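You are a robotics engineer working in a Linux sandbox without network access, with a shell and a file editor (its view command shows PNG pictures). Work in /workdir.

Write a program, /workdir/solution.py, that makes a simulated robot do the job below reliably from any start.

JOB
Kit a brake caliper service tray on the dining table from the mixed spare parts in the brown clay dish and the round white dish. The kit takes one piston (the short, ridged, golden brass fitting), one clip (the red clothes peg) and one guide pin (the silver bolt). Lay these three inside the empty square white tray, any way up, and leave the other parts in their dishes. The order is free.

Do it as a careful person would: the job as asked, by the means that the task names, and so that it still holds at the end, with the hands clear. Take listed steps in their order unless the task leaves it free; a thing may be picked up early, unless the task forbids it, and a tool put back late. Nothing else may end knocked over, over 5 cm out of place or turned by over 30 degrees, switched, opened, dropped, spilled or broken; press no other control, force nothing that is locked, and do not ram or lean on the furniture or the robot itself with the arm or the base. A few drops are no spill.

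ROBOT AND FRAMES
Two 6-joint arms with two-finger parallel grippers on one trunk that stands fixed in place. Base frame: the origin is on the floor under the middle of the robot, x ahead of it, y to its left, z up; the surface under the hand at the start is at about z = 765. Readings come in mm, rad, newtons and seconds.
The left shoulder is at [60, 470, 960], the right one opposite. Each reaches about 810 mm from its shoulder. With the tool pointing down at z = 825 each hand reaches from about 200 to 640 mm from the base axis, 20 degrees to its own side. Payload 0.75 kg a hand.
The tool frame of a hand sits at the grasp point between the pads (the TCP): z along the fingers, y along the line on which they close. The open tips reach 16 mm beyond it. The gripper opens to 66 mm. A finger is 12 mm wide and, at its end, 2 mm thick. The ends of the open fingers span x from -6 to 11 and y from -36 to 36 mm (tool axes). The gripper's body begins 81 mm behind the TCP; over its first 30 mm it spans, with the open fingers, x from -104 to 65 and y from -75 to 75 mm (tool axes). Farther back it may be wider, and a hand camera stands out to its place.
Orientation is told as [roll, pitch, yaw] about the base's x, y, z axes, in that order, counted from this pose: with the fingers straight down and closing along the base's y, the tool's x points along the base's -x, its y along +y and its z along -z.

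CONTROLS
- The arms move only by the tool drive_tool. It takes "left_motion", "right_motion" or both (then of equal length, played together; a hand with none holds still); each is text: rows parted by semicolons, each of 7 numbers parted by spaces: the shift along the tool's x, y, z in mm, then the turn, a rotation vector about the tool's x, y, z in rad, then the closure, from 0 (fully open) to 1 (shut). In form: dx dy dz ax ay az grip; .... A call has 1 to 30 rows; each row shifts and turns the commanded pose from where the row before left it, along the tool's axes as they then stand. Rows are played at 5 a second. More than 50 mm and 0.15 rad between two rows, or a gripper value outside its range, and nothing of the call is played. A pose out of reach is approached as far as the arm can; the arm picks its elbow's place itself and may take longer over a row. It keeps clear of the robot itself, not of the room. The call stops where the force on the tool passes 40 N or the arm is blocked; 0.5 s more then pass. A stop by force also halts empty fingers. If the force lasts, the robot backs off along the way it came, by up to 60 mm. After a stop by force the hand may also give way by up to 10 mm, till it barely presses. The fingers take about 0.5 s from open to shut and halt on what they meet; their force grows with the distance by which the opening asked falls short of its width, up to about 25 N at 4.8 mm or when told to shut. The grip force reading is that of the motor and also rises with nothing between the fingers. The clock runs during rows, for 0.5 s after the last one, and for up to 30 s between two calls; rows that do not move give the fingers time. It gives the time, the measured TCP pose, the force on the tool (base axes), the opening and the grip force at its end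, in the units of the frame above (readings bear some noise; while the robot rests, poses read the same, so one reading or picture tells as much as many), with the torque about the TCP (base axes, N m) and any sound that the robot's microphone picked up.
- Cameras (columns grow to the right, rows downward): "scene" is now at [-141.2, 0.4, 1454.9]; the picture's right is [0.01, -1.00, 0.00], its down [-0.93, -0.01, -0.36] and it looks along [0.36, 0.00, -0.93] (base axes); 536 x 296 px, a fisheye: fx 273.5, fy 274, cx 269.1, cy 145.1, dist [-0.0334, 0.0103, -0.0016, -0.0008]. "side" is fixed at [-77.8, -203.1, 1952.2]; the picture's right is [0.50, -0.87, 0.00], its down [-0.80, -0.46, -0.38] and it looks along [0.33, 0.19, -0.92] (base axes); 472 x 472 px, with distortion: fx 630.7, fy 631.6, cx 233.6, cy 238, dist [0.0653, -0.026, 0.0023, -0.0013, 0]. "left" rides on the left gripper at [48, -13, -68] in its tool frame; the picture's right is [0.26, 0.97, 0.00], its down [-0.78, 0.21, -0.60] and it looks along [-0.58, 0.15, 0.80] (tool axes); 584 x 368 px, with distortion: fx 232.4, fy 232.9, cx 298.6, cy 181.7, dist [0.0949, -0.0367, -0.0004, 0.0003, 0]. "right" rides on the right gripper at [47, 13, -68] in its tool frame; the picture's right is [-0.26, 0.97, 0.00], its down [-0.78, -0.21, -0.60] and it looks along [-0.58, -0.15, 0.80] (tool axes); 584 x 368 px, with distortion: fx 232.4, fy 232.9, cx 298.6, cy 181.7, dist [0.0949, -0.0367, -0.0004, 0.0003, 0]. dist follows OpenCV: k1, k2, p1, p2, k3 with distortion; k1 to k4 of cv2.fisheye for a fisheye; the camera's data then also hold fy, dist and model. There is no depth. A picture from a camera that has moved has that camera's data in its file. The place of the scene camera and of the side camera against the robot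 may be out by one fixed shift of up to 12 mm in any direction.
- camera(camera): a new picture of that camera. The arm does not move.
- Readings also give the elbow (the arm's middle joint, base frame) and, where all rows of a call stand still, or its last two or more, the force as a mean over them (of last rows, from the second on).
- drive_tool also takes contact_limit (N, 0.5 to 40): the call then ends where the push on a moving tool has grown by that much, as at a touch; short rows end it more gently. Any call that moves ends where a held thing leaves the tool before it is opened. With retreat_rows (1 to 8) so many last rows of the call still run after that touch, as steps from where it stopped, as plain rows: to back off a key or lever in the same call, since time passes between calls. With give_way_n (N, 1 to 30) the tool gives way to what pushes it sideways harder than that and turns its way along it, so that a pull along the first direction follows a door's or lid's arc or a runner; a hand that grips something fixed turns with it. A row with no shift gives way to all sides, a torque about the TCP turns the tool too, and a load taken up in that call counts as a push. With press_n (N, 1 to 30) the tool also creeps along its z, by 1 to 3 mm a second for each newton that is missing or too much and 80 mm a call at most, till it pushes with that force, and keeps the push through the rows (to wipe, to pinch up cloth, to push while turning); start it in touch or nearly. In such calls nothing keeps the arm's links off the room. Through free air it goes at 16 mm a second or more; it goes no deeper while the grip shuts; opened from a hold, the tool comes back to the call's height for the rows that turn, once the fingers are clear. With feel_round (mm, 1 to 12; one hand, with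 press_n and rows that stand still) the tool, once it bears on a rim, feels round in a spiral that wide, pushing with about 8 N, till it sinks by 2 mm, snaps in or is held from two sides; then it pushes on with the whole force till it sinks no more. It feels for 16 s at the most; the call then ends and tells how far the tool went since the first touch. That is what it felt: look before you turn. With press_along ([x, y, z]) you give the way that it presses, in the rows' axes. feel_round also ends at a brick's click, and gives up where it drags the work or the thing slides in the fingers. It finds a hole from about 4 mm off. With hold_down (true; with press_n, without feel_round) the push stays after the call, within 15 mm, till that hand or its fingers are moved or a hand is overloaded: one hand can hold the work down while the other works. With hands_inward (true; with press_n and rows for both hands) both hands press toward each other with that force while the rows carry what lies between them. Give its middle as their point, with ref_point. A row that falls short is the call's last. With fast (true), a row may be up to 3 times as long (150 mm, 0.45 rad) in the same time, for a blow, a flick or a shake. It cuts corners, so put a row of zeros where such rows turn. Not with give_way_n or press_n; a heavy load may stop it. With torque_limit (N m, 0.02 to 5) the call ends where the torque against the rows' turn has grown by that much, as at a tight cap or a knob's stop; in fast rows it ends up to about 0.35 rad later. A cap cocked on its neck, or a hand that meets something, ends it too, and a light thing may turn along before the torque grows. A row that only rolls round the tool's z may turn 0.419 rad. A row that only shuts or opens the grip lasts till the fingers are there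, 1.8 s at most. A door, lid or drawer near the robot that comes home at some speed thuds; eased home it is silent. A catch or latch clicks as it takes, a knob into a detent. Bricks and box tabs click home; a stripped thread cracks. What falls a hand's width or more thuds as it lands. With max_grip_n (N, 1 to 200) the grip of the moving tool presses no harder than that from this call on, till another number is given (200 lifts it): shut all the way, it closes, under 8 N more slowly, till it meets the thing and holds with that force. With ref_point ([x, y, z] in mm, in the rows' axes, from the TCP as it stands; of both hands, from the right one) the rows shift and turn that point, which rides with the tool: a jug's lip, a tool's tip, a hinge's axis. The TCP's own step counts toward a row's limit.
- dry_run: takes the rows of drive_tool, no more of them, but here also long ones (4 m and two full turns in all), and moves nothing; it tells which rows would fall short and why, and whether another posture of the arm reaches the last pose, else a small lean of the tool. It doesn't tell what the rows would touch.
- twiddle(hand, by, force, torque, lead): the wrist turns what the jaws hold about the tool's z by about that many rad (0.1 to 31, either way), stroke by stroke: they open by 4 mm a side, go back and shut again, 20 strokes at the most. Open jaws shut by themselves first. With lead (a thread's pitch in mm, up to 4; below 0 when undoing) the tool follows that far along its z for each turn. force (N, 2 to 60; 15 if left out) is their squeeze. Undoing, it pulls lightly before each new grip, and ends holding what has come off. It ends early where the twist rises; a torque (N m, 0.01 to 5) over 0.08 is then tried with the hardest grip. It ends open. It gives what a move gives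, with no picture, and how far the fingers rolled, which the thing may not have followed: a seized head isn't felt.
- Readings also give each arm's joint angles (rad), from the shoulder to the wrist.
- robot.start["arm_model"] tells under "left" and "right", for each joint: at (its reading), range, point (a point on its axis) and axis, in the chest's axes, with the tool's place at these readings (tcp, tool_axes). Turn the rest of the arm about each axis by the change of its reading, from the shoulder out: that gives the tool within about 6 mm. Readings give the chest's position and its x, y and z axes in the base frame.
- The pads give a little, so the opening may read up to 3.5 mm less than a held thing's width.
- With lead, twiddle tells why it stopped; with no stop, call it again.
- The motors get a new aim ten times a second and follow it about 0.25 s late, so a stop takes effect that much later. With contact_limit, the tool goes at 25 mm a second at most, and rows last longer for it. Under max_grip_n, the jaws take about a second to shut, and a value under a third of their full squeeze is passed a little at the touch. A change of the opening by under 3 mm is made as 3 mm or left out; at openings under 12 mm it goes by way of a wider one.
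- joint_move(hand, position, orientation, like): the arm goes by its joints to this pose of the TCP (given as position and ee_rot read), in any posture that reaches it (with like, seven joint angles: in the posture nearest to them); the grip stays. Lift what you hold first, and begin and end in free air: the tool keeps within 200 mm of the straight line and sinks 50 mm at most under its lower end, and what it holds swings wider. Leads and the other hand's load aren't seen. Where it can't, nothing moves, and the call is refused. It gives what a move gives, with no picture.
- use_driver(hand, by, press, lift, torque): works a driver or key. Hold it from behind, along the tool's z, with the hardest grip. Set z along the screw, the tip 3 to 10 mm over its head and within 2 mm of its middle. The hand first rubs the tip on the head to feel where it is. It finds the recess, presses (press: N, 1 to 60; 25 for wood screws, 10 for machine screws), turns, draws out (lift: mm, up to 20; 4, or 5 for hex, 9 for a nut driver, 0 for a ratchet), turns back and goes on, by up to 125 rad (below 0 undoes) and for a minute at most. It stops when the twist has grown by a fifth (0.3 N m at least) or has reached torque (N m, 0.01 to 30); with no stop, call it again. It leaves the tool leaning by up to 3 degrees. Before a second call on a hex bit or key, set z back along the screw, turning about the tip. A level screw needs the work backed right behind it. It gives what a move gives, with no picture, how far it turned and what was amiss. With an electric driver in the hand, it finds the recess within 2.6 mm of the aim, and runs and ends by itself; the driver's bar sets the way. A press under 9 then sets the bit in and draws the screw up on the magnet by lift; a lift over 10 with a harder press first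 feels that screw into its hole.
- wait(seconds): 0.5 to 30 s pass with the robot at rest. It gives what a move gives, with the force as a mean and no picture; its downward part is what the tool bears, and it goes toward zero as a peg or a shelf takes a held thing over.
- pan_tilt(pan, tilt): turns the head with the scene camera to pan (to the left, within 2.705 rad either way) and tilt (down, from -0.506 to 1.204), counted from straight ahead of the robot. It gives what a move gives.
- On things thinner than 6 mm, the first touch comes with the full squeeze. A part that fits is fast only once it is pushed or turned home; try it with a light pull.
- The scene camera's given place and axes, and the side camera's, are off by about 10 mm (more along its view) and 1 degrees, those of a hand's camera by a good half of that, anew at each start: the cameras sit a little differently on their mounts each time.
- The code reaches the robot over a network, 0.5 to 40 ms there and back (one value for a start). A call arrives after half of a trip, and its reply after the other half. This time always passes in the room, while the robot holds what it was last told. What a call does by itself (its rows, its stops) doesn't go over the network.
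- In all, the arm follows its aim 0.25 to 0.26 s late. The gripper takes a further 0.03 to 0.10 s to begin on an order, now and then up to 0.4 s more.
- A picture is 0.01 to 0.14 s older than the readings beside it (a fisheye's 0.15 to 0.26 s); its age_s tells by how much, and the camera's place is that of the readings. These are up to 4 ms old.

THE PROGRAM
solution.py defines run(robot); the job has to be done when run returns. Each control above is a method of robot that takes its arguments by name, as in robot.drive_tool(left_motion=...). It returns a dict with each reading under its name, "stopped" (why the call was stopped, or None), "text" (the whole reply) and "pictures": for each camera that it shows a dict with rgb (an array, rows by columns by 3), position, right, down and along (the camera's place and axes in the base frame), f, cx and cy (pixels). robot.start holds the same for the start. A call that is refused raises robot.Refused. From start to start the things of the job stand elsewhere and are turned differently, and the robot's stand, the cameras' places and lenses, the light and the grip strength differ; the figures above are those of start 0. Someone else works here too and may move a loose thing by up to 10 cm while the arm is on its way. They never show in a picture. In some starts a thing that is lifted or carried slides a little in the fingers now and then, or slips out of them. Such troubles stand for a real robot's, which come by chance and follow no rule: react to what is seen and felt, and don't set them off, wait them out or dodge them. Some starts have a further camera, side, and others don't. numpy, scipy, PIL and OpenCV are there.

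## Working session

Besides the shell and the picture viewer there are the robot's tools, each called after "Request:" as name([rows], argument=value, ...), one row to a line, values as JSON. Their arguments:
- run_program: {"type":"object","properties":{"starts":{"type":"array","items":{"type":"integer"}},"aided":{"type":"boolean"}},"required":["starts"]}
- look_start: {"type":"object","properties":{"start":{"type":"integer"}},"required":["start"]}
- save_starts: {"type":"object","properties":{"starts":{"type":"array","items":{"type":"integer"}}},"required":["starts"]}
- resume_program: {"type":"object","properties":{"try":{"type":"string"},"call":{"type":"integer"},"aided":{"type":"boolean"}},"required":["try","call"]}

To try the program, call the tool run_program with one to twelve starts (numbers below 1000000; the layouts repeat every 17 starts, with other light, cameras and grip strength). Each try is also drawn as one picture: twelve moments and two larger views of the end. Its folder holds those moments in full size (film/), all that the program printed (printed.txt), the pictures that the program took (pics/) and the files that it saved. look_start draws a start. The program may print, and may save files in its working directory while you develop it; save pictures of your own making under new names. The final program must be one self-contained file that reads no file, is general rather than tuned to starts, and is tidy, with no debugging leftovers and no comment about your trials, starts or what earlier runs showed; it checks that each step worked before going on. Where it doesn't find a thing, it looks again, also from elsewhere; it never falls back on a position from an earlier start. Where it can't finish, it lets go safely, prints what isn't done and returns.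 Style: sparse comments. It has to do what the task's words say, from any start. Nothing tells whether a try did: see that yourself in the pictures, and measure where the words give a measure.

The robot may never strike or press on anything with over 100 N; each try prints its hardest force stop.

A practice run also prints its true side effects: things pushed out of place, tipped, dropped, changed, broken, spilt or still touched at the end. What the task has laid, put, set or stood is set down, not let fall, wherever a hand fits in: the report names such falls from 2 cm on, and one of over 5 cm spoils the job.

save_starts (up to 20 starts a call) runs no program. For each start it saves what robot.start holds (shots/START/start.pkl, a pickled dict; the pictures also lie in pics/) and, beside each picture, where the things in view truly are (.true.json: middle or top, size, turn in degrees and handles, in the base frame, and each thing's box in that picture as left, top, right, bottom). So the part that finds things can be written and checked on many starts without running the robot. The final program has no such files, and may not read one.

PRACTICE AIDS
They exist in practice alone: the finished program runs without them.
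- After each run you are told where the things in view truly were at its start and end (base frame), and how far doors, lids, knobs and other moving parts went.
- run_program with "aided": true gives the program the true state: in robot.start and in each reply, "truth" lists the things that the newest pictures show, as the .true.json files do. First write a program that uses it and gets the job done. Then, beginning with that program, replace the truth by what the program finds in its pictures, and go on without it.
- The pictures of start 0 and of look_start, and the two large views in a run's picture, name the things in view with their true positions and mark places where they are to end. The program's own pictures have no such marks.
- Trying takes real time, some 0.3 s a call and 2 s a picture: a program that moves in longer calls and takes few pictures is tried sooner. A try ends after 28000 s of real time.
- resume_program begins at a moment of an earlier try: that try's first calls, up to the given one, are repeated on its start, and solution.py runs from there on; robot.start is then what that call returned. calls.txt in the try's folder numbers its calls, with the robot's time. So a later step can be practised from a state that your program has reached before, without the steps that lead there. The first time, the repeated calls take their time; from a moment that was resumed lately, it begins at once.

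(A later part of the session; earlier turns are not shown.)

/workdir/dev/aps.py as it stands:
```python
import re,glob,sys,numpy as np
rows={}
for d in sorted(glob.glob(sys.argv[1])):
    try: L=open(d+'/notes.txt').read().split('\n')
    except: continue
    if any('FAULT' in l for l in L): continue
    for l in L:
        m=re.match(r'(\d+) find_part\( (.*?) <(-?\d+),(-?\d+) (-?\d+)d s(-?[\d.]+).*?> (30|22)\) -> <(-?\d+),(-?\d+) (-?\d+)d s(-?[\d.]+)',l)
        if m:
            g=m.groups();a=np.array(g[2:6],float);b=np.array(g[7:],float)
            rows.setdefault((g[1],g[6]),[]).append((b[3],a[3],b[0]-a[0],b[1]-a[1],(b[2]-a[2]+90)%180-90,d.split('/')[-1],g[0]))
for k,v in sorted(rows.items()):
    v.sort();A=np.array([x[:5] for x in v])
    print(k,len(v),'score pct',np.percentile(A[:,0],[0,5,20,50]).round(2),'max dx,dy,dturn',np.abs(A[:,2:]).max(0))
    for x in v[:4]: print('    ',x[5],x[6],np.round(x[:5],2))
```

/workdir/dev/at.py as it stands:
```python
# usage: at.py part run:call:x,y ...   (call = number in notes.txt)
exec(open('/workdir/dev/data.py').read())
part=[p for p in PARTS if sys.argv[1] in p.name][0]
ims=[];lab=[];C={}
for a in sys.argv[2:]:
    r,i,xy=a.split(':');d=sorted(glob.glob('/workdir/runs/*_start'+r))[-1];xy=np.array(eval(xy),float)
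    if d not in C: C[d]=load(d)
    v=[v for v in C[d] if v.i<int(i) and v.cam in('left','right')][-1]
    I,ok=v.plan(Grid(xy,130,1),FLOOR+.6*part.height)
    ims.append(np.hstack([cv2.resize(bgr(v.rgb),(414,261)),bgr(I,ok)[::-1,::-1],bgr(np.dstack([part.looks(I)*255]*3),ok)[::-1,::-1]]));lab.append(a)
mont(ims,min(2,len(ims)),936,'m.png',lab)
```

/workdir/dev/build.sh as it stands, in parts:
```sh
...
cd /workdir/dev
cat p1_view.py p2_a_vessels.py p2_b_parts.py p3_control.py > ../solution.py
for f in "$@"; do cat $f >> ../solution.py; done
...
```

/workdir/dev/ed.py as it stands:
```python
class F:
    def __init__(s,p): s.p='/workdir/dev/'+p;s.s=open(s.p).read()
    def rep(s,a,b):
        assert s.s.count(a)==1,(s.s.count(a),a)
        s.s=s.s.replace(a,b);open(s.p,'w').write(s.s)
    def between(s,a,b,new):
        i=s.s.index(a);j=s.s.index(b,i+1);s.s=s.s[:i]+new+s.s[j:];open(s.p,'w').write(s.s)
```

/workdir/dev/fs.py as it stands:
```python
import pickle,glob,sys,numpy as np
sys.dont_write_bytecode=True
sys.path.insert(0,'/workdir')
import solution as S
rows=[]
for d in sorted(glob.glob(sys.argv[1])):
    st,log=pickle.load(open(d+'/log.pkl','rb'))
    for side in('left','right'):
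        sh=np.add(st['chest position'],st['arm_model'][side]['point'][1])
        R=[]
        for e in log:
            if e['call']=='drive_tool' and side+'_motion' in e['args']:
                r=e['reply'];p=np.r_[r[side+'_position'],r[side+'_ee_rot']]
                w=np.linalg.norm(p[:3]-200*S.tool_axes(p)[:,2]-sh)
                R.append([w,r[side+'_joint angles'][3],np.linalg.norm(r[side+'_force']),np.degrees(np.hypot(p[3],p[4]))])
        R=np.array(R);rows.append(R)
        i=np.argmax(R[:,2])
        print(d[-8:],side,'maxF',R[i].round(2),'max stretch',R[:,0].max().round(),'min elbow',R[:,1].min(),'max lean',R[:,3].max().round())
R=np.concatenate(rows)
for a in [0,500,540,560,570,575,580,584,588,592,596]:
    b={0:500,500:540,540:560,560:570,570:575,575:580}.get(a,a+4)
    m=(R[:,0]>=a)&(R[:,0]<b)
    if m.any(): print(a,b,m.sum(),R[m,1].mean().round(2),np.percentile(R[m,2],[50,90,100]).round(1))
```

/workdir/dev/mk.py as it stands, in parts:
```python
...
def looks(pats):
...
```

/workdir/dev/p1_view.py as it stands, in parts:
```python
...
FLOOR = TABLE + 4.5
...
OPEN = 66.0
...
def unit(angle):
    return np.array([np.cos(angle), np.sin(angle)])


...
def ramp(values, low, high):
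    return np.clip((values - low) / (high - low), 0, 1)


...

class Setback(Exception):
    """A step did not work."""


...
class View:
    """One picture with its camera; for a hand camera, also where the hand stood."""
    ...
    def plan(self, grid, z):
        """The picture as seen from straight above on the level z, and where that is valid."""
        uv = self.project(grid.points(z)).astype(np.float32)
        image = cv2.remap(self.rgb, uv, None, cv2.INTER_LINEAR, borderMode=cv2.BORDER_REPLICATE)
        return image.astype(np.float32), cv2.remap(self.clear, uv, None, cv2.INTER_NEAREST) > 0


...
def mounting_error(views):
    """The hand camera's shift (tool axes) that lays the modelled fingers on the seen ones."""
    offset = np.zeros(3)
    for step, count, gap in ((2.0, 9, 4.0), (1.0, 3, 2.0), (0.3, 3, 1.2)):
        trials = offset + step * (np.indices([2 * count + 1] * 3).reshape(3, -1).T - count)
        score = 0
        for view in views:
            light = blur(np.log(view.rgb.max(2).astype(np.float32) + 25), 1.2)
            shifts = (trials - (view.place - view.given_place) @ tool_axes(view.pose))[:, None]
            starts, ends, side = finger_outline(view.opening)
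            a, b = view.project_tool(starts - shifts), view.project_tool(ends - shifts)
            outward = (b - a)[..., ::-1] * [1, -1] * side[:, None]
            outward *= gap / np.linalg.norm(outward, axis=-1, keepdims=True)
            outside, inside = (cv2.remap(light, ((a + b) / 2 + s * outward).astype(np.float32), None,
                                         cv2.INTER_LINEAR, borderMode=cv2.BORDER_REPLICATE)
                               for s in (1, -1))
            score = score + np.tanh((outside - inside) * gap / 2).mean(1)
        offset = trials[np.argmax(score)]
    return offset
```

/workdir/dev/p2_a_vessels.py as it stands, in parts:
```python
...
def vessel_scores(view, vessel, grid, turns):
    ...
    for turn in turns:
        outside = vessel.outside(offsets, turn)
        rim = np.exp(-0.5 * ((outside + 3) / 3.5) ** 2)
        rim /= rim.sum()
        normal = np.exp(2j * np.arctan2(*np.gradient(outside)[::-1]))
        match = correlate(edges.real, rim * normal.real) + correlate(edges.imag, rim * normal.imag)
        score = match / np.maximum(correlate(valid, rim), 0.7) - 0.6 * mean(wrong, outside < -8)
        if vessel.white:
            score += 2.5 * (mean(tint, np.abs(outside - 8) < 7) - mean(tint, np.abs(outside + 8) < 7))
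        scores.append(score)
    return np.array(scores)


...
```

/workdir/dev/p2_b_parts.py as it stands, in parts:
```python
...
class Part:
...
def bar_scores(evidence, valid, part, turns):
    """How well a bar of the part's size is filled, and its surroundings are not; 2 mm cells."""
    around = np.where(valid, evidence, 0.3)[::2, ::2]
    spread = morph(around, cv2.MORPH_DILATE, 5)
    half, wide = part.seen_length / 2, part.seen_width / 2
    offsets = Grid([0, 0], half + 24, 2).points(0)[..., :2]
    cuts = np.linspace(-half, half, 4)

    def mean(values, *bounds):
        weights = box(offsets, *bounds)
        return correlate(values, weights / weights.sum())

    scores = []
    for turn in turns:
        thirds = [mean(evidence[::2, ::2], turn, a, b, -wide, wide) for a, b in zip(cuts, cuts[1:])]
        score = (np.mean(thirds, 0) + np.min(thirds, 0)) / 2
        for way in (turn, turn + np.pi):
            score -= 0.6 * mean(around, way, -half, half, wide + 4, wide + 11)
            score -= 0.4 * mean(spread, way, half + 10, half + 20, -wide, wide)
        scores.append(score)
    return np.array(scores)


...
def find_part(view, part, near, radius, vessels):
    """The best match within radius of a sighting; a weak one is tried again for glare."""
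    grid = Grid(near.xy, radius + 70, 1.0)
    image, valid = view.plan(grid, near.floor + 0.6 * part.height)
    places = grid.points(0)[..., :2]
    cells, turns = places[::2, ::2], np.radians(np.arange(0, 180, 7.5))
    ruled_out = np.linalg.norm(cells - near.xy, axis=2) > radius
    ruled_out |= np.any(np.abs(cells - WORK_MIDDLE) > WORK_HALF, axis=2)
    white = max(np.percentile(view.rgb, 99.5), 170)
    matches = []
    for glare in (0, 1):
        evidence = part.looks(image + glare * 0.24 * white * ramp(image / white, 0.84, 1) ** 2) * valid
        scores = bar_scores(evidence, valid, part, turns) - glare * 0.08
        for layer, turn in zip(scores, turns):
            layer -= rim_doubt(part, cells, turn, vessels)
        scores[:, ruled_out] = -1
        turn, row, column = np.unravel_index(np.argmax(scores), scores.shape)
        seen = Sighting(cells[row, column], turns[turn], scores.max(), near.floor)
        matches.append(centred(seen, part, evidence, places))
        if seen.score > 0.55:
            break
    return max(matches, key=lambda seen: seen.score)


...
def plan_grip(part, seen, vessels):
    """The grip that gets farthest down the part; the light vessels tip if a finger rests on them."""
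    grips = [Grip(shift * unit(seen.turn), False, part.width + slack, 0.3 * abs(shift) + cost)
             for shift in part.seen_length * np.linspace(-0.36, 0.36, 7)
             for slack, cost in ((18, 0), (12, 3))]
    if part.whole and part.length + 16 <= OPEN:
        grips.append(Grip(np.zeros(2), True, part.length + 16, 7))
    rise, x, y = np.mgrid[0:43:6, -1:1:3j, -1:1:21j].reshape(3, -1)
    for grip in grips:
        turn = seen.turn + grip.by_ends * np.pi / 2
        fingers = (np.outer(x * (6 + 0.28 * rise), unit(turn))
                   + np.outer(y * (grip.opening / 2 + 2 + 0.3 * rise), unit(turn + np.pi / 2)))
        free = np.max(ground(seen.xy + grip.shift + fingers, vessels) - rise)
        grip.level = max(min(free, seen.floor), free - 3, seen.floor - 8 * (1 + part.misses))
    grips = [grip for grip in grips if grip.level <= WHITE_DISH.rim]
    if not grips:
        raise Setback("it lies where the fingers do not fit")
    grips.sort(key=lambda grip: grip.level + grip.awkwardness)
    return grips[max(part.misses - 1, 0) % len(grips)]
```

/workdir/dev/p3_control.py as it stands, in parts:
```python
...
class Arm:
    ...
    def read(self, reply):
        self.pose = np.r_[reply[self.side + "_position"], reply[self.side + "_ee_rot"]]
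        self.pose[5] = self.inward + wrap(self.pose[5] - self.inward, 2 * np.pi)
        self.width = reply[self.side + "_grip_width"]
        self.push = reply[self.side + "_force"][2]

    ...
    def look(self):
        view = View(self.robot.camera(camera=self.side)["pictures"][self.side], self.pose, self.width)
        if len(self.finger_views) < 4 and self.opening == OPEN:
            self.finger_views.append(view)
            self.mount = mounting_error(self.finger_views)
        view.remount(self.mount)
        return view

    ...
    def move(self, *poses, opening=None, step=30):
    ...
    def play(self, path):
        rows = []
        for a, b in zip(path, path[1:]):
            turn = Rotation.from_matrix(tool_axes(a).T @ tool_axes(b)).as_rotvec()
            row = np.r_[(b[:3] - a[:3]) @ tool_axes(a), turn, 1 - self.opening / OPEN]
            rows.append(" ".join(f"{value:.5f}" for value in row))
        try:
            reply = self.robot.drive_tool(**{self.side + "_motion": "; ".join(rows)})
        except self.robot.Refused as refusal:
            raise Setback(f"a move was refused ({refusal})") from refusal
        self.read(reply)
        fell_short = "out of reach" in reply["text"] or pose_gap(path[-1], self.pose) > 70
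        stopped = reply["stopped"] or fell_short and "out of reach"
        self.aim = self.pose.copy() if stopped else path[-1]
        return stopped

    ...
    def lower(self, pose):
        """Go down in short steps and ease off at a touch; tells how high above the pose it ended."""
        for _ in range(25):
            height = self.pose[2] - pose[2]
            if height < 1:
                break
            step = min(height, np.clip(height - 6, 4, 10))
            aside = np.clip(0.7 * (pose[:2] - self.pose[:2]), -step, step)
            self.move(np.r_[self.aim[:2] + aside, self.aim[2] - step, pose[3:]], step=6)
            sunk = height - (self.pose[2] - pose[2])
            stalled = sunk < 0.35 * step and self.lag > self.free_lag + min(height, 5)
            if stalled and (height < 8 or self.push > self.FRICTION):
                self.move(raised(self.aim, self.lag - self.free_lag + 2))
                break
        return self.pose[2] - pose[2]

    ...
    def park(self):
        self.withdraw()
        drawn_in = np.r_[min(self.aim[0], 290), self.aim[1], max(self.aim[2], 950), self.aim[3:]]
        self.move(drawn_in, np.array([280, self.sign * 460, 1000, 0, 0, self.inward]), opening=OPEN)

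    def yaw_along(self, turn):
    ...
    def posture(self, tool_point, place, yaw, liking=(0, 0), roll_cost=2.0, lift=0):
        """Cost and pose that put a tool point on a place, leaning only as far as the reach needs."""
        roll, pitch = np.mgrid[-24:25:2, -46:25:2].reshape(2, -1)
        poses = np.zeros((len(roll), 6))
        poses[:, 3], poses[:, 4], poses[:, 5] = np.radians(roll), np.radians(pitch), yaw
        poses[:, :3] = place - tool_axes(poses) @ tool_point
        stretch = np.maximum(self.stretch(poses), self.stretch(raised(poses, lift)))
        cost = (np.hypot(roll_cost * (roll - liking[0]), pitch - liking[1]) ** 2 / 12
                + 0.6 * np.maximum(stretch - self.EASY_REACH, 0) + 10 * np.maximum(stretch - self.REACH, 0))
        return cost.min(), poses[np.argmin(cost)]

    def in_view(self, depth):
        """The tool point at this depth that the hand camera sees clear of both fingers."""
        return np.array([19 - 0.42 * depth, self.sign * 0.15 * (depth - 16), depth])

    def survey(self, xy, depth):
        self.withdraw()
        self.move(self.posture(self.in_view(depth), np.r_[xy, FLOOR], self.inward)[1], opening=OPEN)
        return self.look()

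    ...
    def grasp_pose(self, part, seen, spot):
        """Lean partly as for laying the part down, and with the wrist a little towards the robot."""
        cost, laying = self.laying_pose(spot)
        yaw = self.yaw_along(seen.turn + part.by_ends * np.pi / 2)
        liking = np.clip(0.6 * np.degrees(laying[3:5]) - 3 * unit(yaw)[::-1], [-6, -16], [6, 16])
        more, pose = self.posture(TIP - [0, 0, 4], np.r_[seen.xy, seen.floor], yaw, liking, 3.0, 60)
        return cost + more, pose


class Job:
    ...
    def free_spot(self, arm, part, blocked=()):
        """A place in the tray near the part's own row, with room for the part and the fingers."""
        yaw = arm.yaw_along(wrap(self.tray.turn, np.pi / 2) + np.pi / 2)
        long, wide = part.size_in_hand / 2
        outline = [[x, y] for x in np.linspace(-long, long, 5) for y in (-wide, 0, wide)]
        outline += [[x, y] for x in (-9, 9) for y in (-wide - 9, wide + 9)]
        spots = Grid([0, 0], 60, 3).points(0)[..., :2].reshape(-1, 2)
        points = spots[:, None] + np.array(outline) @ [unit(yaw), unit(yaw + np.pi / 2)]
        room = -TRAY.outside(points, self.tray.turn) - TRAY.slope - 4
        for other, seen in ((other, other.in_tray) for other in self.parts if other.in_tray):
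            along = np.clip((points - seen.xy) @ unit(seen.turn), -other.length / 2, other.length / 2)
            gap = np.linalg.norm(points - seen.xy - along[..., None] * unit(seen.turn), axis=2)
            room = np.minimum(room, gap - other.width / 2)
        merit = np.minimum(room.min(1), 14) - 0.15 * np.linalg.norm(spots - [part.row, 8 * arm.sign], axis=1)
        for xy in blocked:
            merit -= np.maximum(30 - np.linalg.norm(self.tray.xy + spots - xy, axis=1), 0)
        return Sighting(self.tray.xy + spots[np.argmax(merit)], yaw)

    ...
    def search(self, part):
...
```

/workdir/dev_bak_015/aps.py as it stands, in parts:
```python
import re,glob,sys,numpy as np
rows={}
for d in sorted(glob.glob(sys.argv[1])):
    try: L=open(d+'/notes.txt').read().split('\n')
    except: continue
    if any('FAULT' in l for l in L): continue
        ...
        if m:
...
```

```bash
cd /workdir/dev; python - <<'E'
from ed import F
c=F('p1_view.py')
c.rep('''            outside, inside = (cv2.remap(light, ((a + b) / 2 + s * outward).astype(np.float32), None,
                                         cv2.INTER_LINEAR, borderMode=cv2.BORDER_REPLICATE)
                               for s in (1, -1))
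''','''            outside, inside = (sample(light, (a + b) / 2 + way * outward) for way in (1, -1))
''')
c.rep('''class Setback(''','''def sample(image, pixels):
    return cv2.remap(image, pixels.astype(np.float32), None, cv2.INTER_LINEAR,
                     borderMode=cv2.BORDER_REPLICATE)


class Setback(''')
c.rep('''        image = cv2.remap(self.rgb, uv, None, cv2.INTER_LINEAR, borderMode=cv2.BORDER_REPLICATE)
        return image.astype(np.float32), cv2.remap(self.clear, uv, None, cv2.INTER_NEAREST) > 0
''','''        valid = cv2.remap(self.clear, uv, None, cv2.INTER_NEAREST) > 0
        return sample(self.rgb, uv).astype(np.float32), valid
''')
c=F('p2_a_vessels.py')
c.rep('''            score += 2.5 * (mean(tint, np.abs(outside - 8) < 7) - mean(tint, np.abs(outside + 8) < 7))
''','''            score += 2.5 * (mean(tint, abs(outside - 8) < 7) - mean(tint, abs(outside + 8) < 7))
''')
c=F('p2_b_parts.py')
c.rep('''        thirds = [mean(evidence[::2, ::2], turn, a, b, -wide, wide) for a, b in zip(cuts, cuts[1:])]
''','''        thirds = [mean(within, turn, a, b, -wide, wide) for a, b in zip(cuts, cuts[1:])]
''')
c.rep('''    around = np.where(valid, evidence, 0.3)[::2, ::2]
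''','''    within, around = evidence[::2, ::2], np.where(valid, evidence, 0.3)[::2, ::2]
''')
c.rep('''    matches = []
    for glare in (0, 1):
        evidence = part.looks(image + glare * 0.24 * white * ramp(image / white, 0.84, 1) ** 2) * valid
''','''    highlights = 0.24 * white * ramp(image / white, 0.84, 1) ** 2
    matches = []
    for glare in (0, 1):
        evidence = part.looks(image + glare * highlights) * valid
''')
c.rep('white = max(np.percentile(view.rgb, 99.5), 170)','white = max(float(np.percentile(view.rgb, 99.5)), 170)')
c.rep('the light vessels tip if a finger rests on them.','a vessel tips if a finger rests on its rim.')
c=F('p3_control.py')
c.rep('''        view = View(self.robot.camera(camera=self.side)["pictures"][self.side], self.pose, self.width)
''','''        picture = self.robot.camera(camera=self.side)["pictures"][self.side]
        view = View(picture, self.pose, self.width)
''')
c.rep('tells how high above the pose it ended.','tells how far short it ended.')
c.rep('''        self.move(drawn_in, np.array([280, self.sign * 460, 1000, 0, 0, self.inward]), opening=OPEN)
''','''        aside = np.array([280, self.sign * 460, 1000, 0, 0, self.inward])
        self.move(drawn_in, aside, opening=OPEN)
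''')
c.rep('leaning only as far as the reach needs.','leaning as far as the reach needs.')
c.rep('''                + 0.6 * np.maximum(stretch - self.EASY_REACH, 0) + 10 * np.maximum(stretch - self.REACH, 0))
''','''                + 0.6 * np.maximum(stretch - self.EASY_REACH, 0)
                + 10 * np.maximum(stretch - self.REACH, 0))
''')
c.rep('''        self.move(self.posture(self.in_view(depth), np.r_[xy, FLOOR], self.inward)[1], opening=OPEN)
''','''        _, pose = self.posture(self.in_view(depth), np.r_[xy, FLOOR], self.inward)
        self.move(pose, opening=OPEN)
''')
c.rep('Lean partly as for laying the part down, and with the wrist a little towards the robot.','Lean partly as for laying the part down, with the wrist a little towards the robot.')
c.rep('''            along = np.clip((points - seen.xy) @ unit(seen.turn), -other.length / 2, other.length / 2)
            gap = np.linalg.norm(points - seen.xy - along[..., None] * unit(seen.turn), axis=2)
''','''            offsets, axis = points - seen.xy, unit(seen.turn)
            along = np.clip(offsets @ axis, -other.length / 2, other.length / 2)
            gap = np.linalg.norm(offsets - along[..., None] * axis, axis=2)
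''')
c.rep('''        merit = np.minimum(room.min(1), 14) - 0.15 * np.linalg.norm(spots - [part.row, 8 * arm.sign], axis=1)
''','''        off_row = np.linalg.norm(spots - [part.row, 8 * arm.sign], axis=1)
        merit = np.minimum(room.min(1), 14) - 0.15 * off_row
''')
c.rep('''        stopped = reply["stopped"] or fell_short and "out of reach"
''','''        stopped = reply["stopped"] or ("out of reach" if fell_short else None)
''')
E
./build.sh; awk 'length>100 {print FNR": "$0}' ../solution.py; ./build.sh debug_tail.py; python -c "print([s%17 for s in [213,214,215,216,217,218,219,220,307,314,316,322]])"
```

```text
769:         arm = min(self.arms, key=lambda arm: arm.grasp_pose(part, seen, self.free_spot(arm, part))[0]
[9, 10, 11, 12, 13, 14, 15, 16, 1, 8, 10, 16]
```

Request:
run_program(starts=[213,214,215,216,217,218,219,220,307,314,316,322])

```text
start 213: the program ran to its end; ended at 199 s after 131 calls; force stops 0; side effects: none; picture: runs/021_start213/film.png
truly, at the start (base frame, mm): hose coupling middle [385.0, 212.0, 782.0], turned -90.0 degrees; enamel tray middle [370.0, 12.0, 776.0], turned -90.0 degrees; clothes peg middle [340.0, -188.0, 773.0], turned -90.0 degrees; coach bolt middle [405.0, -188.0, 777.0], turned -90.0 degrees; clothes peg jaw middle [340.0, -193.0, 781.0], turned to -0.0 degrees (shut 0.0, open 11.0); hex nut middle [373.0, -228.0, 774.0], turned -90.0 degrees; saucer dish middle [370.0, -188.0, 777.0], turned -90.0 degrees; clay casserole dish middle [410.0, 212.0, 787.0], turned -90.0 degrees; battery cell middle [440.0, 212.0, 778.0], turned -90.0 degrees; basil plant middle [592.0, -141.0, 943.0], turned -82.0 degrees; plant saucer middle [595.0, -143.0, 774.0], turned -82.0 degrees
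truly, at the end (base frame, mm): hose coupling middle [414.0, 27.0, 781.0], turned -90.0 degrees; enamel tray middle [371.0, 12.0, 776.0], turned -90.0 degrees; clothes peg middle [335.0, 5.0, 773.0], turned -89.0 degrees; coach bolt middle [371.0, 15.0, 777.0], turned -88.0 degrees; hex nut middle [373.0, -228.0, 774.0], turned -90.0 degrees; clay casserole dish middle [410.0, 212.0, 787.0], turned -90.0 degrees; saucer dish middle [370.0, -188.0, 777.0], turned -90.0 degrees; battery cell middle [440.0, 212.0, 778.0], turned -90.0 degrees
truly, parts that move: clothes peg jaw turns from 0 (shut) to 11 (open) degrees: -0 at the start, -0 to -0 on the way, -0 at the end
The piston, the clip and the guide pin lie in the tray.

start 214: the program ran to its end; ended at 208 s after 136 calls; force stops 0; side effects: none; picture: runs/021_start214/film.png
truly, at the start (base frame, mm): hose coupling middle [501.0, 250.0, 782.0], turned -90.0 degrees; enamel tray middle [486.0, 50.0, 776.0], turned -90.0 degrees; clothes peg middle [456.0, -150.0, 773.0], turned -90.0 degrees; coach bolt middle [521.0, -150.0, 777.0], turned -90.0 degrees; clay casserole dish middle [526.0, 250.0, 787.0], turned -90.0 degrees; battery cell middle [556.0, 250.0, 778.0], turned -90.0 degrees; clothes peg jaw middle [456.0, -155.0, 781.0], turned to -0.0 degrees (shut 0.0, open 11.0); saucer dish middle [486.0, -150.0, 777.0], turned -90.0 degrees; hex nut middle [489.0, -190.0, 774.0], turned -90.0 degrees; woven tablecloth middle [703.0, 277.0, 717.0], its own corners [[128.0, 974.0, 464.0], [230.0, -577.0, 532.0], [1236.0, -541.0, 530.0], [1203.0, 1015.0, 472.0]], 63% lying open; basil plant middle [707.0, -103.0, 943.0], turned -82.0 degrees
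truly, at the end (base frame, mm): hose coupling middle [531.0, 62.0, 781.0], turned -91.0 degrees; enamel tray middle [486.0, 50.0, 776.0], turned -90.0 degrees; clothes peg middle [450.0, 45.0, 773.0], turned -92.0 degrees; coach bolt middle [487.0, 50.0, 777.0], turned -93.0 degrees; clay casserole dish middle [527.0, 250.0, 787.0], turned -90.0 degrees; hex nut middle [489.0, -190.0, 774.0], turned -90.0 degrees; battery cell middle [557.0, 250.0, 778.0], turned -90.0 degrees; saucer dish middle [486.0, -150.0, 777.0], turned -90.0 degrees
truly, parts that move: clothes peg jaw turns from 0 (shut) to 11 (open) degrees: -0 at the start, -0 to -0 on the way, -0 at the end
The piston, the clip and the guide pin lie in the tray.

start 215: the program ran to its end; ended at 200 s after 131 calls; force stops 0; side effects: none; picture: runs/021_start215/film.png
truly, at the start (base frame, mm): hose coupling middle [385.0, 92.0, 782.0], turned -90.0 degrees; enamel tray middle [370.0, -108.0, 776.0], turned -90.0 degrees; clothes peg middle [340.0, -308.0, 773.0], turned -90.0 degrees; coach bolt middle [405.0, -308.0, 777.0], turned -90.0 degrees; clay casserole dish middle [410.0, 92.0, 787.0], turned -90.0 degrees; battery cell middle [440.0, 92.0, 778.0], turned -90.0 degrees; clothes peg jaw middle [340.0, -313.0, 781.0], turned to -0.0 degrees (shut 0.0, open 11.0); hex nut middle [373.0, -348.0, 774.0], turned -90.0 degrees; saucer dish middle [370.0, -308.0, 777.0], turned -90.0 degrees; basil plant middle [592.0, -261.0, 943.0], turned -82.0 degrees; plant saucer middle [595.0, -263.0, 774.0], turned -82.0 degrees
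truly, at the end (base frame, mm): hose coupling middle [405.0, -89.0, 781.0], turned -88.0 degrees; enamel tray middle [370.0, -108.0, 776.0], turned -90.0 degrees; clothes peg middle [324.0, -114.0, 773.0], turned -91.0 degrees; coach bolt middle [363.0, -116.0, 777.0], turned -92.0 degrees; hex nut middle [372.0, -349.0, 774.0], turned -90.0 degrees; saucer dish middle [369.0, -309.0, 777.0], turned -90.0 degrees; basil plant middle [593.0, -262.0, 943.0], turned -82.0 degrees; clothes peg jaw middle [324.0, -120.0, 781.0], turned to -0.0 degrees (shut 0.0, open 11.0); plant saucer middle [596.0, -264.0, 774.0], turned -82.0 degrees; clay casserole dish middle [407.0, 94.0, 787.0], turned -90.0 degrees
truly, parts that move: clothes peg jaw turns from 0 (shut) to 11 (open) degrees: -0 at the start, -0 to -0 on the way, -0 at the end
The piston, the clip and the guide pin lie in the tray.

start 216: the program ran to its end; ended at 199 s after 128 calls; force stops 0; side effects: none; picture: runs/021_start216/film.png
truly, at the start (base frame, mm): hose coupling middle [385.0, 204.0, 782.0], turned -90.0 degrees; enamel tray middle [370.0, 4.0, 776.0], turned -90.0 degrees; clothes peg middle [340.0, -196.0, 773.0], turned -90.0 degrees; coach bolt middle [405.0, -196.0, 777.0], turned -90.0 degrees; clay casserole dish middle [410.0, 204.0, 787.0], turned -90.0 degrees; battery cell middle [440.0, 204.0, 778.0], turned -90.0 degrees; hex nut middle [373.0, -236.0, 774.0], turned -90.0 degrees; clothes peg jaw middle [340.0, -201.0, 781.0], turned to -0.0 degrees (shut 0.0, open 11.0); saucer dish middle [370.0, -196.0, 777.0], turned -90.0 degrees; basil plant middle [592.0, -148.0, 943.0], turned -82.0 degrees; plant saucer middle [595.0, -150.0,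 774.0], turned -82.0 degrees
truly, at the end (base frame, mm): hose coupling middle [407.0, 16.0, 781.0], turned -93.0 degrees; enamel tray middle [370.0, 4.0, 776.0], turned -90.0 degrees; clothes peg middle [325.0, -4.0, 773.0], turned -91.0 degrees; coach bolt middle [362.0, 2.0, 777.0], turned -90.0 degrees; hex nut middle [374.0, -237.0, 774.0], turned -89.0 degrees; saucer dish middle [370.0, -197.0, 777.0], turned -89.0 degrees; clay casserole dish middle [409.0, 204.0, 787.0], turned -90.0 degrees; battery cell middle [439.0, 204.0, 778.0], turned -90.0 degrees
truly, parts that move: clothes peg jaw turns from 0 (shut) to 11 (open) degrees: -0 at the start, -0 to -0 on the way, -0 at the end
The piston, the clip and the guide pin lie in the tray.

start 217: the program ran to its end; ended at 202 s after 132 calls; force stops 0; side effects: none; picture: runs/021_start217/film.png
truly, at the start (base frame, mm): hose coupling middle [385.0, 146.0, 782.0], turned -90.0 degrees; enamel tray middle [370.0, -54.0, 776.0], turned -90.0 degrees; clothes peg middle [340.0, -254.0, 773.0], turned -90.0 degrees; coach bolt middle [405.0, -254.0, 777.0], turned -90.0 degrees; basil plant middle [592.0, -206.0, 943.0], turned -82.0 degrees; hex nut middle [373.0, -294.0, 774.0], turned -90.0 degrees; saucer dish middle [370.0, -254.0, 777.0], turned -90.0 degrees; clothes peg jaw middle [340.0, -259.0, 781.0], turned to -0.0 degrees (shut 0.0, open 11.0); clay casserole dish middle [410.0, 146.0, 787.0], turned -90.0 degrees; battery cell middle [440.0, 146.0, 778.0], turned -90.0 degrees; plant saucer middle [595.0, -208.0, 774.0], turned -82.0 degrees
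truly, at the end (base frame, mm): hose coupling middle [424.0, -38.0, 781.0], turned -90.0 degrees; enamel tray middle [370.0, -54.0, 776.0], turned -90.0 degrees; clothes peg middle [335.0, -55.0, 773.0], turned -91.0 degrees; coach bolt middle [373.0, -54.0, 777.0], turned -89.0 degrees; hex nut middle [372.0, -294.0, 774.0], turned -90.0 degrees; saucer dish middle [369.0, -255.0, 777.0], turned -90.0 degrees; clay casserole dish middle [407.0, 148.0, 787.0], turned -91.0 degrees; battery cell middle [437.0, 148.0, 778.0], turned -91.0 degrees; basil plant middle [592.0, -206.0, 943.0], turned -82.0 degrees
truly, parts that move: clothes peg jaw turns from 0 (shut) to 11 (open) degrees: -0 at the start, -0 to -0 on the way, -0 at the end
The piston, the clip and the guide pin lie in the tray.

start 218: the program ran to its end; ended at 187 s after 126 calls; force stops 0; side effects: none; picture: runs/021_start218/film.png
truly, at the start (base frame, mm): hose coupling middle [385.0, 346.0, 782.0], turned -90.0 degrees; enamel tray middle [370.0, 146.0, 776.0], turned -90.0 degrees; clothes peg middle [340.0, -54.0, 773.0], turned -90.0 degrees; coach bolt middle [405.0, -54.0, 777.0], turned -90.0 degrees; clothes peg jaw middle [340.0, -59.0, 781.0], turned to -0.0 degrees (shut 0.0, open 11.0); saucer dish middle [370.0, -54.0, 777.0], turned -90.0 degrees; hex nut middle [373.0, -94.0, 774.0], turned -90.0 degrees; clay casserole dish middle [410.0, 346.0, 787.0], turned -90.0 degrees; battery cell middle [440.0, 346.0, 778.0], turned -90.0 degrees; basil plant middle [592.0, -7.0, 943.0], turned -82.0 degrees; plant saucer middle [595.0, -9.0, 774.0], turned -82.0 degrees; woven tablecloth middle [703.0, 277.0, 717.0], its own corners [[128.0, 974.0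, 464.0], [230.0, -577.0, 532.0], [1236.0, -541.0, 530.0], [1203.0, 1015.0, 472.0]], 63% lying open
truly, at the end (base frame, mm): hose coupling middle [406.0, 163.0, 781.0], turned -90.0 degrees; enamel tray middle [370.0, 146.0, 776.0], turned -90.0 degrees; clothes peg middle [318.0, 150.0, 773.0], turned -91.0 degrees; coach bolt middle [358.0, 159.0, 777.0], turned -89.0 degrees; clay casserole dish middle [409.0, 346.0, 787.0], turned -90.0 degrees; battery cell middle [439.0, 346.0, 778.0], turned -90.0 degrees; clothes peg jaw middle [318.0, 145.0, 781.0], turned to -0.0 degrees (shut 0.0, open 11.0); hex nut middle [373.0, -94.0, 774.0], turned -91.0 degrees
truly, parts that move: clothes peg jaw turns from 0 (shut) to 11 (open) degrees: -0 at the start, -0 to -0 on the way, -0 at the end
The piston, the clip and the guide pin lie in the tray.

start 219: the program ran to its end; ended at 199 s after 131 calls; force stops 0; side effects: none; picture: runs/021_start219/film.png
truly, at the start (base frame, mm): hose coupling middle [385.0, 177.0, 782.0], turned -90.0 degrees; enamel tray middle [370.0, -23.0, 776.0], turned -90.0 degrees; clothes peg middle [340.0, -223.0, 773.0], turned -90.0 degrees; coach bolt middle [405.0, -223.0, 777.0], turned -90.0 degrees; clay casserole dish middle [410.0, 177.0, 787.0], turned -90.0 degrees; hex nut middle [373.0, -263.0, 774.0], turned -90.0 degrees; battery cell middle [440.0, 177.0, 778.0], turned -90.0 degrees; clothes peg jaw middle [340.0, -228.0, 781.0], turned to -0.0 degrees (shut 0.0, open 11.0); saucer dish middle [370.0, -223.0, 777.0], turned -90.0 degrees; basil plant middle [592.0, -176.0, 943.0], turned -82.0 degrees; plant saucer middle [595.0, -178.0, 774.0], turned -82.0 degrees
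truly, at the end (base frame, mm): hose coupling middle [415.0, -4.0, 781.0], turned -89.0 degrees; enamel tray middle [371.0, -21.0, 776.0], turned -90.0 degrees; clothes peg middle [334.0, -24.0, 773.0], turned -92.0 degrees; coach bolt middle [372.0, -20.0, 777.0], turned -92.0 degrees; hex nut middle [374.0, -263.0, 774.0], turned -90.0 degrees; saucer dish middle [371.0, -223.0, 777.0], turned -90.0 degrees; clay casserole dish middle [408.0, 179.0, 787.0], turned -90.0 degrees; battery cell middle [438.0, 179.0, 778.0], turned -90.0 degrees; basil plant middle [591.0, -175.0, 943.0], turned -82.0 degrees
truly, parts that move: clothes peg jaw turns from 0 (shut) to 11 (open) degrees: -0 at the start, -0 to -0 on the way, -0 at the end
The piston, the clip and the guide pin lie in the tray.

start 220: the program ran to its end; ended at 199 s after 133 calls; force stops 0; side effects: none; picture: runs/021_start220/film.png
truly, at the start (base frame, mm): hose coupling middle [483.0, 250.0, 782.0], turned -90.0 degrees; enamel tray middle [468.0, 50.0, 776.0], turned -90.0 degrees; clothes peg middle [438.0, -150.0, 773.0], turned -90.0 degrees; coach bolt middle [503.0, -150.0, 777.0], turned -90.0 degrees; clothes peg jaw middle [438.0, -155.0, 781.0], turned to -0.0 degrees (shut 0.0, open 11.0); saucer dish middle [468.0, -150.0, 777.0], turned -90.0 degrees; hex nut middle [471.0, -190.0, 774.0], turned -90.0 degrees; clay casserole dish middle [508.0, 250.0, 787.0], turned -90.0 degrees; battery cell middle [538.0, 250.0, 778.0], turned -90.0 degrees; basil plant middle [690.0, -103.0, 943.0], turned -82.0 degrees; plant saucer middle [693.0, -105.0, 774.0], turned -82.0 degrees
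truly, at the end (base frame, mm): hose coupling middle [510.0, 61.0, 781.0], turned -92.0 degrees; enamel tray middle [468.0, 50.0, 776.0], turned -90.0 degrees; clothes peg middle [421.0, 38.0, 773.0], turned -90.0 degrees; coach bolt middle [462.0, 41.0, 777.0], turned -89.0 degrees; clay casserole dish middle [508.0, 251.0, 787.0], turned -90.0 degrees; hex nut middle [471.0, -190.0, 774.0], turned -90.0 degrees; battery cell middle [538.0, 250.0, 778.0], turned -90.0 degrees; saucer dish middle [468.0, -150.0, 777.0], turned -90.0 degrees
truly, parts that move: clothes peg jaw turns from 0 (shut) to 11 (open) degrees: -0 at the start, -0 to -0 on the way, -0 at the end
The piston, the clip and the guide pin lie in the tray.

start 307: the program ran to its end; ended at 207 s after 137 calls; force stops 0; side effects: none; picture: runs/021_start307/film.png
truly, at the start (base frame, mm): hose coupling middle [547.0, 250.0, 782.0], turned -90.0 degrees; enamel tray middle [530.0, 62.0, 776.0], turned 92.0 degrees; clothes peg middle [502.0, -150.0, 773.0], turned -90.0 degrees; coach bolt middle [567.0, -150.0, 777.0], turned -90.0 degrees; clothes peg jaw middle [502.0, -155.0, 781.0], turned to -0.0 degrees (shut 0.0, open 11.0); saucer dish middle [532.0, -150.0, 777.0], turned -90.0 degrees; hex nut middle [535.0, -190.0, 774.0], turned -90.0 degrees; clay casserole dish middle [572.0, 250.0, 787.0], turned -90.0 degrees; battery cell middle [602.0, 250.0, 778.0], turned -90.0 degrees
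truly, at the end (base frame, mm): hose coupling middle [571.0, 79.0, 781.0], turned -85.0 degrees; enamel tray middle [530.0, 62.0, 776.0], turned 92.0 degrees; clothes peg middle [488.0, 56.0, 773.0], turned -90.0 degrees; coach bolt middle [524.0, 62.0, 777.0], turned -92.0 degrees; clay casserole dish middle [573.0, 250.0, 787.0], turned -90.0 degrees; hex nut middle [534.0, -190.0, 774.0], turned -90.0 degrees; battery cell middle [603.0, 250.0, 778.0], turned -90.0 degrees
truly, parts that move: clothes peg jaw turns from 0 (shut) to 11 (open) degrees: -0 at the start, -0 to -0 on the way, -0 at the end
The piston, the clip and the guide pin lie in the tray.

start 314: the program ran to its end; ended at 175 s after 123 calls; force stops 0; side effects: none; picture: runs/021_start314/film.png
truly, at the start (base frame, mm): hose coupling middle [385.0, 389.0, 782.0], turned -90.0 degrees; enamel tray middle [370.0, 189.0, 776.0], turned -90.0 degrees; clothes peg middle [340.0, -11.0, 773.0], turned -90.0 degrees; coach bolt middle [405.0, -11.0, 777.0], turned -90.0 degrees; clothes peg jaw middle [340.0, -16.0, 781.0], turned to -0.0 degrees (shut 0.0, open 11.0); saucer dish middle [370.0, -11.0, 777.0], turned -90.0 degrees; hex nut middle [373.0, -51.0, 774.0], turned -90.0 degrees; basil plant middle [592.0, 37.0, 943.0], turned -82.0 degrees; plant saucer middle [595.0, 35.0, 774.0], turned -82.0 degrees; clay casserole dish middle [410.0, 389.0, 787.0], turned -90.0 degrees; battery cell middle [440.0, 389.0, 778.0], turned -90.0 degrees
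truly, at the end (base frame, mm): hose coupling middle [418.0, 204.0, 781.0], turned -90.0 degrees; enamel tray middle [370.0, 189.0, 776.0], turned -90.0 degrees; clothes peg middle [331.0, 198.0, 773.0], turned -87.0 degrees; coach bolt middle [373.0, 203.0, 777.0], turned -87.0 degrees; clay casserole dish middle [410.0, 388.0, 787.0], turned -90.0 degrees; battery cell middle [440.0, 389.0, 778.0], turned -90.0 degrees; clothes peg jaw middle [332.0, 193.0, 781.0], turned to -0.0 degrees (shut 0.0, open 11.0)
truly, parts that move: clothes peg jaw turns from 0 (shut) to 11 (open) degrees: -0 at the start, -0 to -0 on the way, -0 at the end
The piston, the clip and the guide pin lie in the tray.

start 316: the program ran to its end; ended at 201 s after 132 calls; force stops 0; side effects: none; picture: runs/021_start316/film.png
truly, at the start (base frame, mm): hose coupling middle [501.0, 250.0, 782.0], turned -90.0 degrees; enamel tray middle [486.0, 50.0, 776.0], turned -90.0 degrees; clothes peg middle [456.0, -150.0, 773.0], turned -90.0 degrees; coach bolt middle [521.0, -150.0, 777.0], turned -90.0 degrees; clothes peg jaw middle [456.0, -155.0, 781.0], turned to -0.0 degrees (shut 0.0, open 11.0); saucer dish middle [486.0, -150.0, 777.0], turned -90.0 degrees; hex nut middle [489.0, -190.0, 774.0], turned -90.0 degrees; basil plant middle [707.0, -103.0, 943.0], turned -82.0 degrees; plant saucer middle [710.0, -105.0, 774.0], turned -82.0 degrees
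truly, at the end (base frame, mm): hose coupling middle [526.0, 61.0, 781.0], turned -88.0 degrees; enamel tray middle [486.0, 50.0, 776.0], turned -90.0 degrees; clothes peg middle [440.0, 45.0, 773.0], turned -93.0 degrees; coach bolt middle [480.0, 44.0, 777.0], turned -97.0 degrees; clay casserole dish middle [527.0, 250.0, 787.0], turned -91.0 degrees; hex nut middle [489.0, -190.0, 774.0], turned -89.0 degrees; battery cell middle [556.0, 250.0, 778.0], turned -91.0 degrees; saucer dish middle [485.0, -150.0, 777.0], turned -89.0 degrees
truly, parts that move: clothes peg jaw turns from 0 (shut) to 11 (open) degrees: -0 at the start, -0 to -0 on the way, -0 at the end
The piston, the clip and the guide pin lie in the tray.

start 322: the program ran to its end; ended at 199 s after 131 calls; force stops 0; side effects: none; picture: runs/021_start322/film.png
truly, at the start (base frame, mm): hose coupling middle [483.0, 250.0, 782.0], turned -90.0 degrees; enamel tray middle [468.0, 50.0, 776.0], turned -90.0 degrees; clothes peg middle [438.0, -150.0, 773.0], turned -90.0 degrees; coach bolt middle [503.0, -150.0, 777.0], turned -90.0 degrees; clothes peg jaw middle [438.0, -155.0, 781.0], turned to -0.0 degrees (shut 0.0, open 11.0); saucer dish middle [468.0, -150.0, 777.0], turned -90.0 degrees; hex nut middle [471.0, -190.0, 774.0], turned -90.0 degrees; clay casserole dish middle [508.0, 250.0, 787.0], turned -90.0 degrees; battery cell middle [538.0, 250.0, 778.0], turned -90.0 degrees; basil plant middle [690.0, -103.0, 943.0], turned -82.0 degrees
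truly, at the end (base frame, mm): hose coupling middle [509.0, 62.0, 781.0], turned -92.0 degrees; enamel tray middle [468.0, 50.0, 776.0], turned -90.0 degrees; clothes peg middle [422.0, 42.0, 773.0], turned -92.0 degrees; coach bolt middle [464.0, 50.0, 777.0], turned -92.0 degrees; clay casserole dish middle [508.0, 249.0, 787.0], turned -90.0 degrees; battery cell middle [537.0, 249.0, 778.0], turned -90.0 degrees; hex nut middle [472.0, -190.0, 774.0], turned -90.0 degrees; saucer dish middle [468.0, -150.0, 777.0], turned -90.0 degrees
truly, parts that move: clothes peg jaw turns from 0 (shut) to 11 (open) degrees: -0 at the start, -0 to -0 on the way, -0 at the end
The piston, the clip and the guide pin lie in the tray.
```

```bash
cd /workdir/dev; cat > mg.py <<'E'
import re,glob,sys,numpy as np
R={}
for d in sorted(glob.glob(sys.argv[1])):
    L=open(d+'/notes.txt').read().split('\n');n=d.split('start')[-1]
    for l in L:
        m=re.search(r' search\( (.*?)\) -> <.* s([\d.]+)',l)
        if m: R.setdefault('search '+m[1],[]).append((float(m[2]),n))
        m=re.search(r' find_vessel\( (.*?) \[480.*-> <.* s(-?[\d.]+)',l)
        if m: R.setdefault('wide '+m[1],[]).append((float(m[2]),n))
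        if ' inspect_tray' in l:
            for a,b in re.findall(r'(piston|pin|clip):<[^>]* s([\d.]+)',l): R.setdefault('in tray '+a,[]).append((float(b),n))
        m=re.search(r' lower\(.*-> (-?[\d.]+)',l)
        if m: R.setdefault('-short',[]).append((-float(m[1]),n))
for k,v in sorted(R.items()): v.sort();print(k,len(v),'median',v[len(v)//2][0],'lowest',v[:4])
E
python mg.py '/workdir/runs/0[12][15]_start[23][0-9][0-9]'; python aps.py '/workdir/runs/021*' | grep pct; python fs.py '/workdir/runs/021*' | tail -5
```

```text
-short 126 median -0.1 lowest [(-2.9, '211'), (-2.6, '207'), (-1.7, '206'), (-1.5, '219')]
in tray clip 21 median 0.96 lowest [(0.86, '206'), (0.89, '207'), (0.91, '209'), (0.92, '307')]
in tray pin 42 median 0.74 lowest [(0.56, '208'), (0.62, '209'), (0.64, '218'), (0.64, '322')]
in tray piston 79 median 0.89 lowest [(0.76, '216'), (0.78, '217'), (0.79, '219'), (0.8, '206')]
search clip 21 median 0.97 lowest [(0.67, '212'), (0.9, '208'), (0.93, '215'), (0.93, '314')]
search guide pin 21 median 0.74 lowest [(0.45, '212'), (0.45, '218'), (0.61, '208'), (0.65, '209')]
search piston 21 median 0.91 lowest [(0.82, '209'), (0.85, '218'), (0.86, '210'), (0.87, '204')]
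wide clay dish 21 median 0.62 lowest [(0.45, '215'), (0.53, '307'), (0.54, '207'), (0.55, '214')]
wide tray 21 median 1.01 lowest [(0.68, '307'), (0.76, '207'), (0.84, '218'), (0.85, '206')]
wide white dish 21 median 0.71 lowest [(0.44, '205'), (0.5, '316'), (0.6, '214'), (0.61, '207')]
('clip', '22') 12 score pct [0.8  0.81 0.82 0.86] max dx,dy,dturn [5. 6. 2.]
('clip', '30') 12 score pct [0.87 0.9  0.93 0.96] max dx,dy,dturn [ 6. 11.  2.]
('guide pin', '22') 12 score pct [0.52 0.62 0.73 0.76] max dx,dy,dturn [6. 7. 7.]
('guide pin', '30') 12 score pct [0.49 0.61 0.73 0.76] max dx,dy,dturn [ 7. 12.  5.]
('piston', '22') 12 score pct [0.74 0.76 0.81 0.87] max dx,dy,dturn [9. 8. 6.]
('piston', '30') 12 score pct [0.67 0.69 0.85 0.89] max dx,dy,dturn [ 7. 22.  4.]
575 580 108 0.81 [10.9 31.  33.7]
580 584 46 0.76 [10.3 30.3 34.5]
584 588 24 0.71 [ 9.4 13.1 17.4]
588 592 10 0.66 [ 9.5 10.9 16.4]
592 596 6 0.61 [10.2 11.3 11.5]
```

View /workdir/runs/021_start215/film.png

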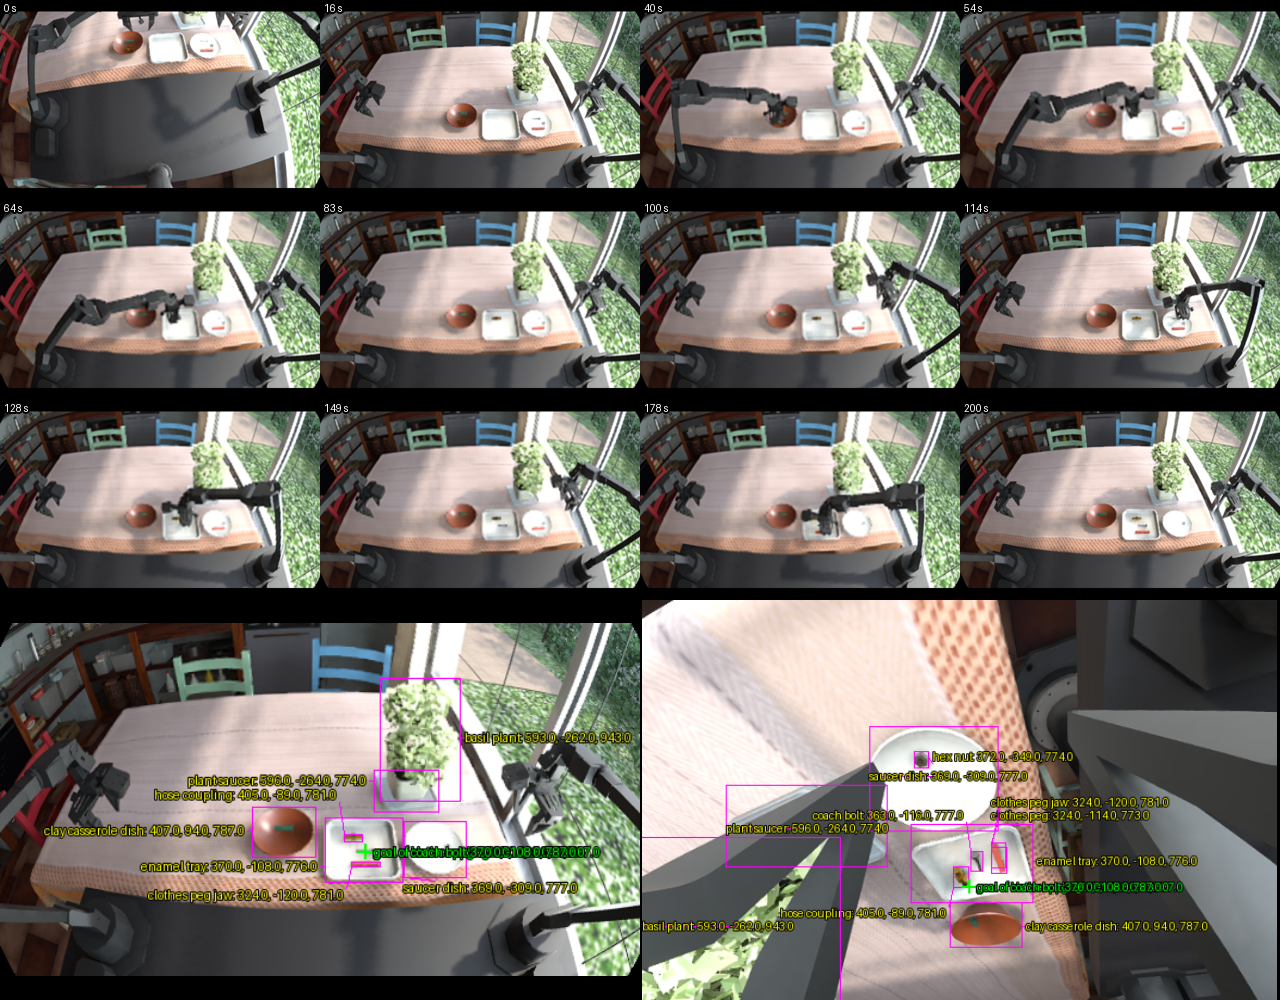

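```bash
cd /workdir/dev; for s in 212 218; do grep 'find_part( guide pin' /workdir/runs/*_start$s/notes.txt | head -3 | cut -c1-100; done; A=$(for s in 212 218; do grep 'find_part( guide pin' /workdir/runs/*_start$s/notes.txt | head -2 | sed -E "s/^([0-9]+) .*-> <(-?[0-9]+,-?[0-9]+) .*/$s:\1:\2/"; done); python at.py pin $A
```

```text
48 find_part( guide pin <385,12 0d s0.00 f770> 130) -> <415,1 88d s0.45 f770> 
50 find_part( guide pin <415,1 88d s0.45 f771> 30) -> <411,-7 87d s0.66 f771> 
52 find_part( guide pin <411,-7 87d s0.66 f771> 22) -> <409,-10 86d s0.68 f771> 
48 find_part( guide pin <378,-58 0d s0.00 f770> 130) -> <394,-46 86d s0.40 f770> 
50 find_part( guide pin <378,-58 0d s0.00 f770> 130) -> <397,-42 89d s0.45 f770> 
52 find_part( guide pin <397,-42 89d s0.45 f771> 30) -> <402,-44 84d s0.49 f771> 
```

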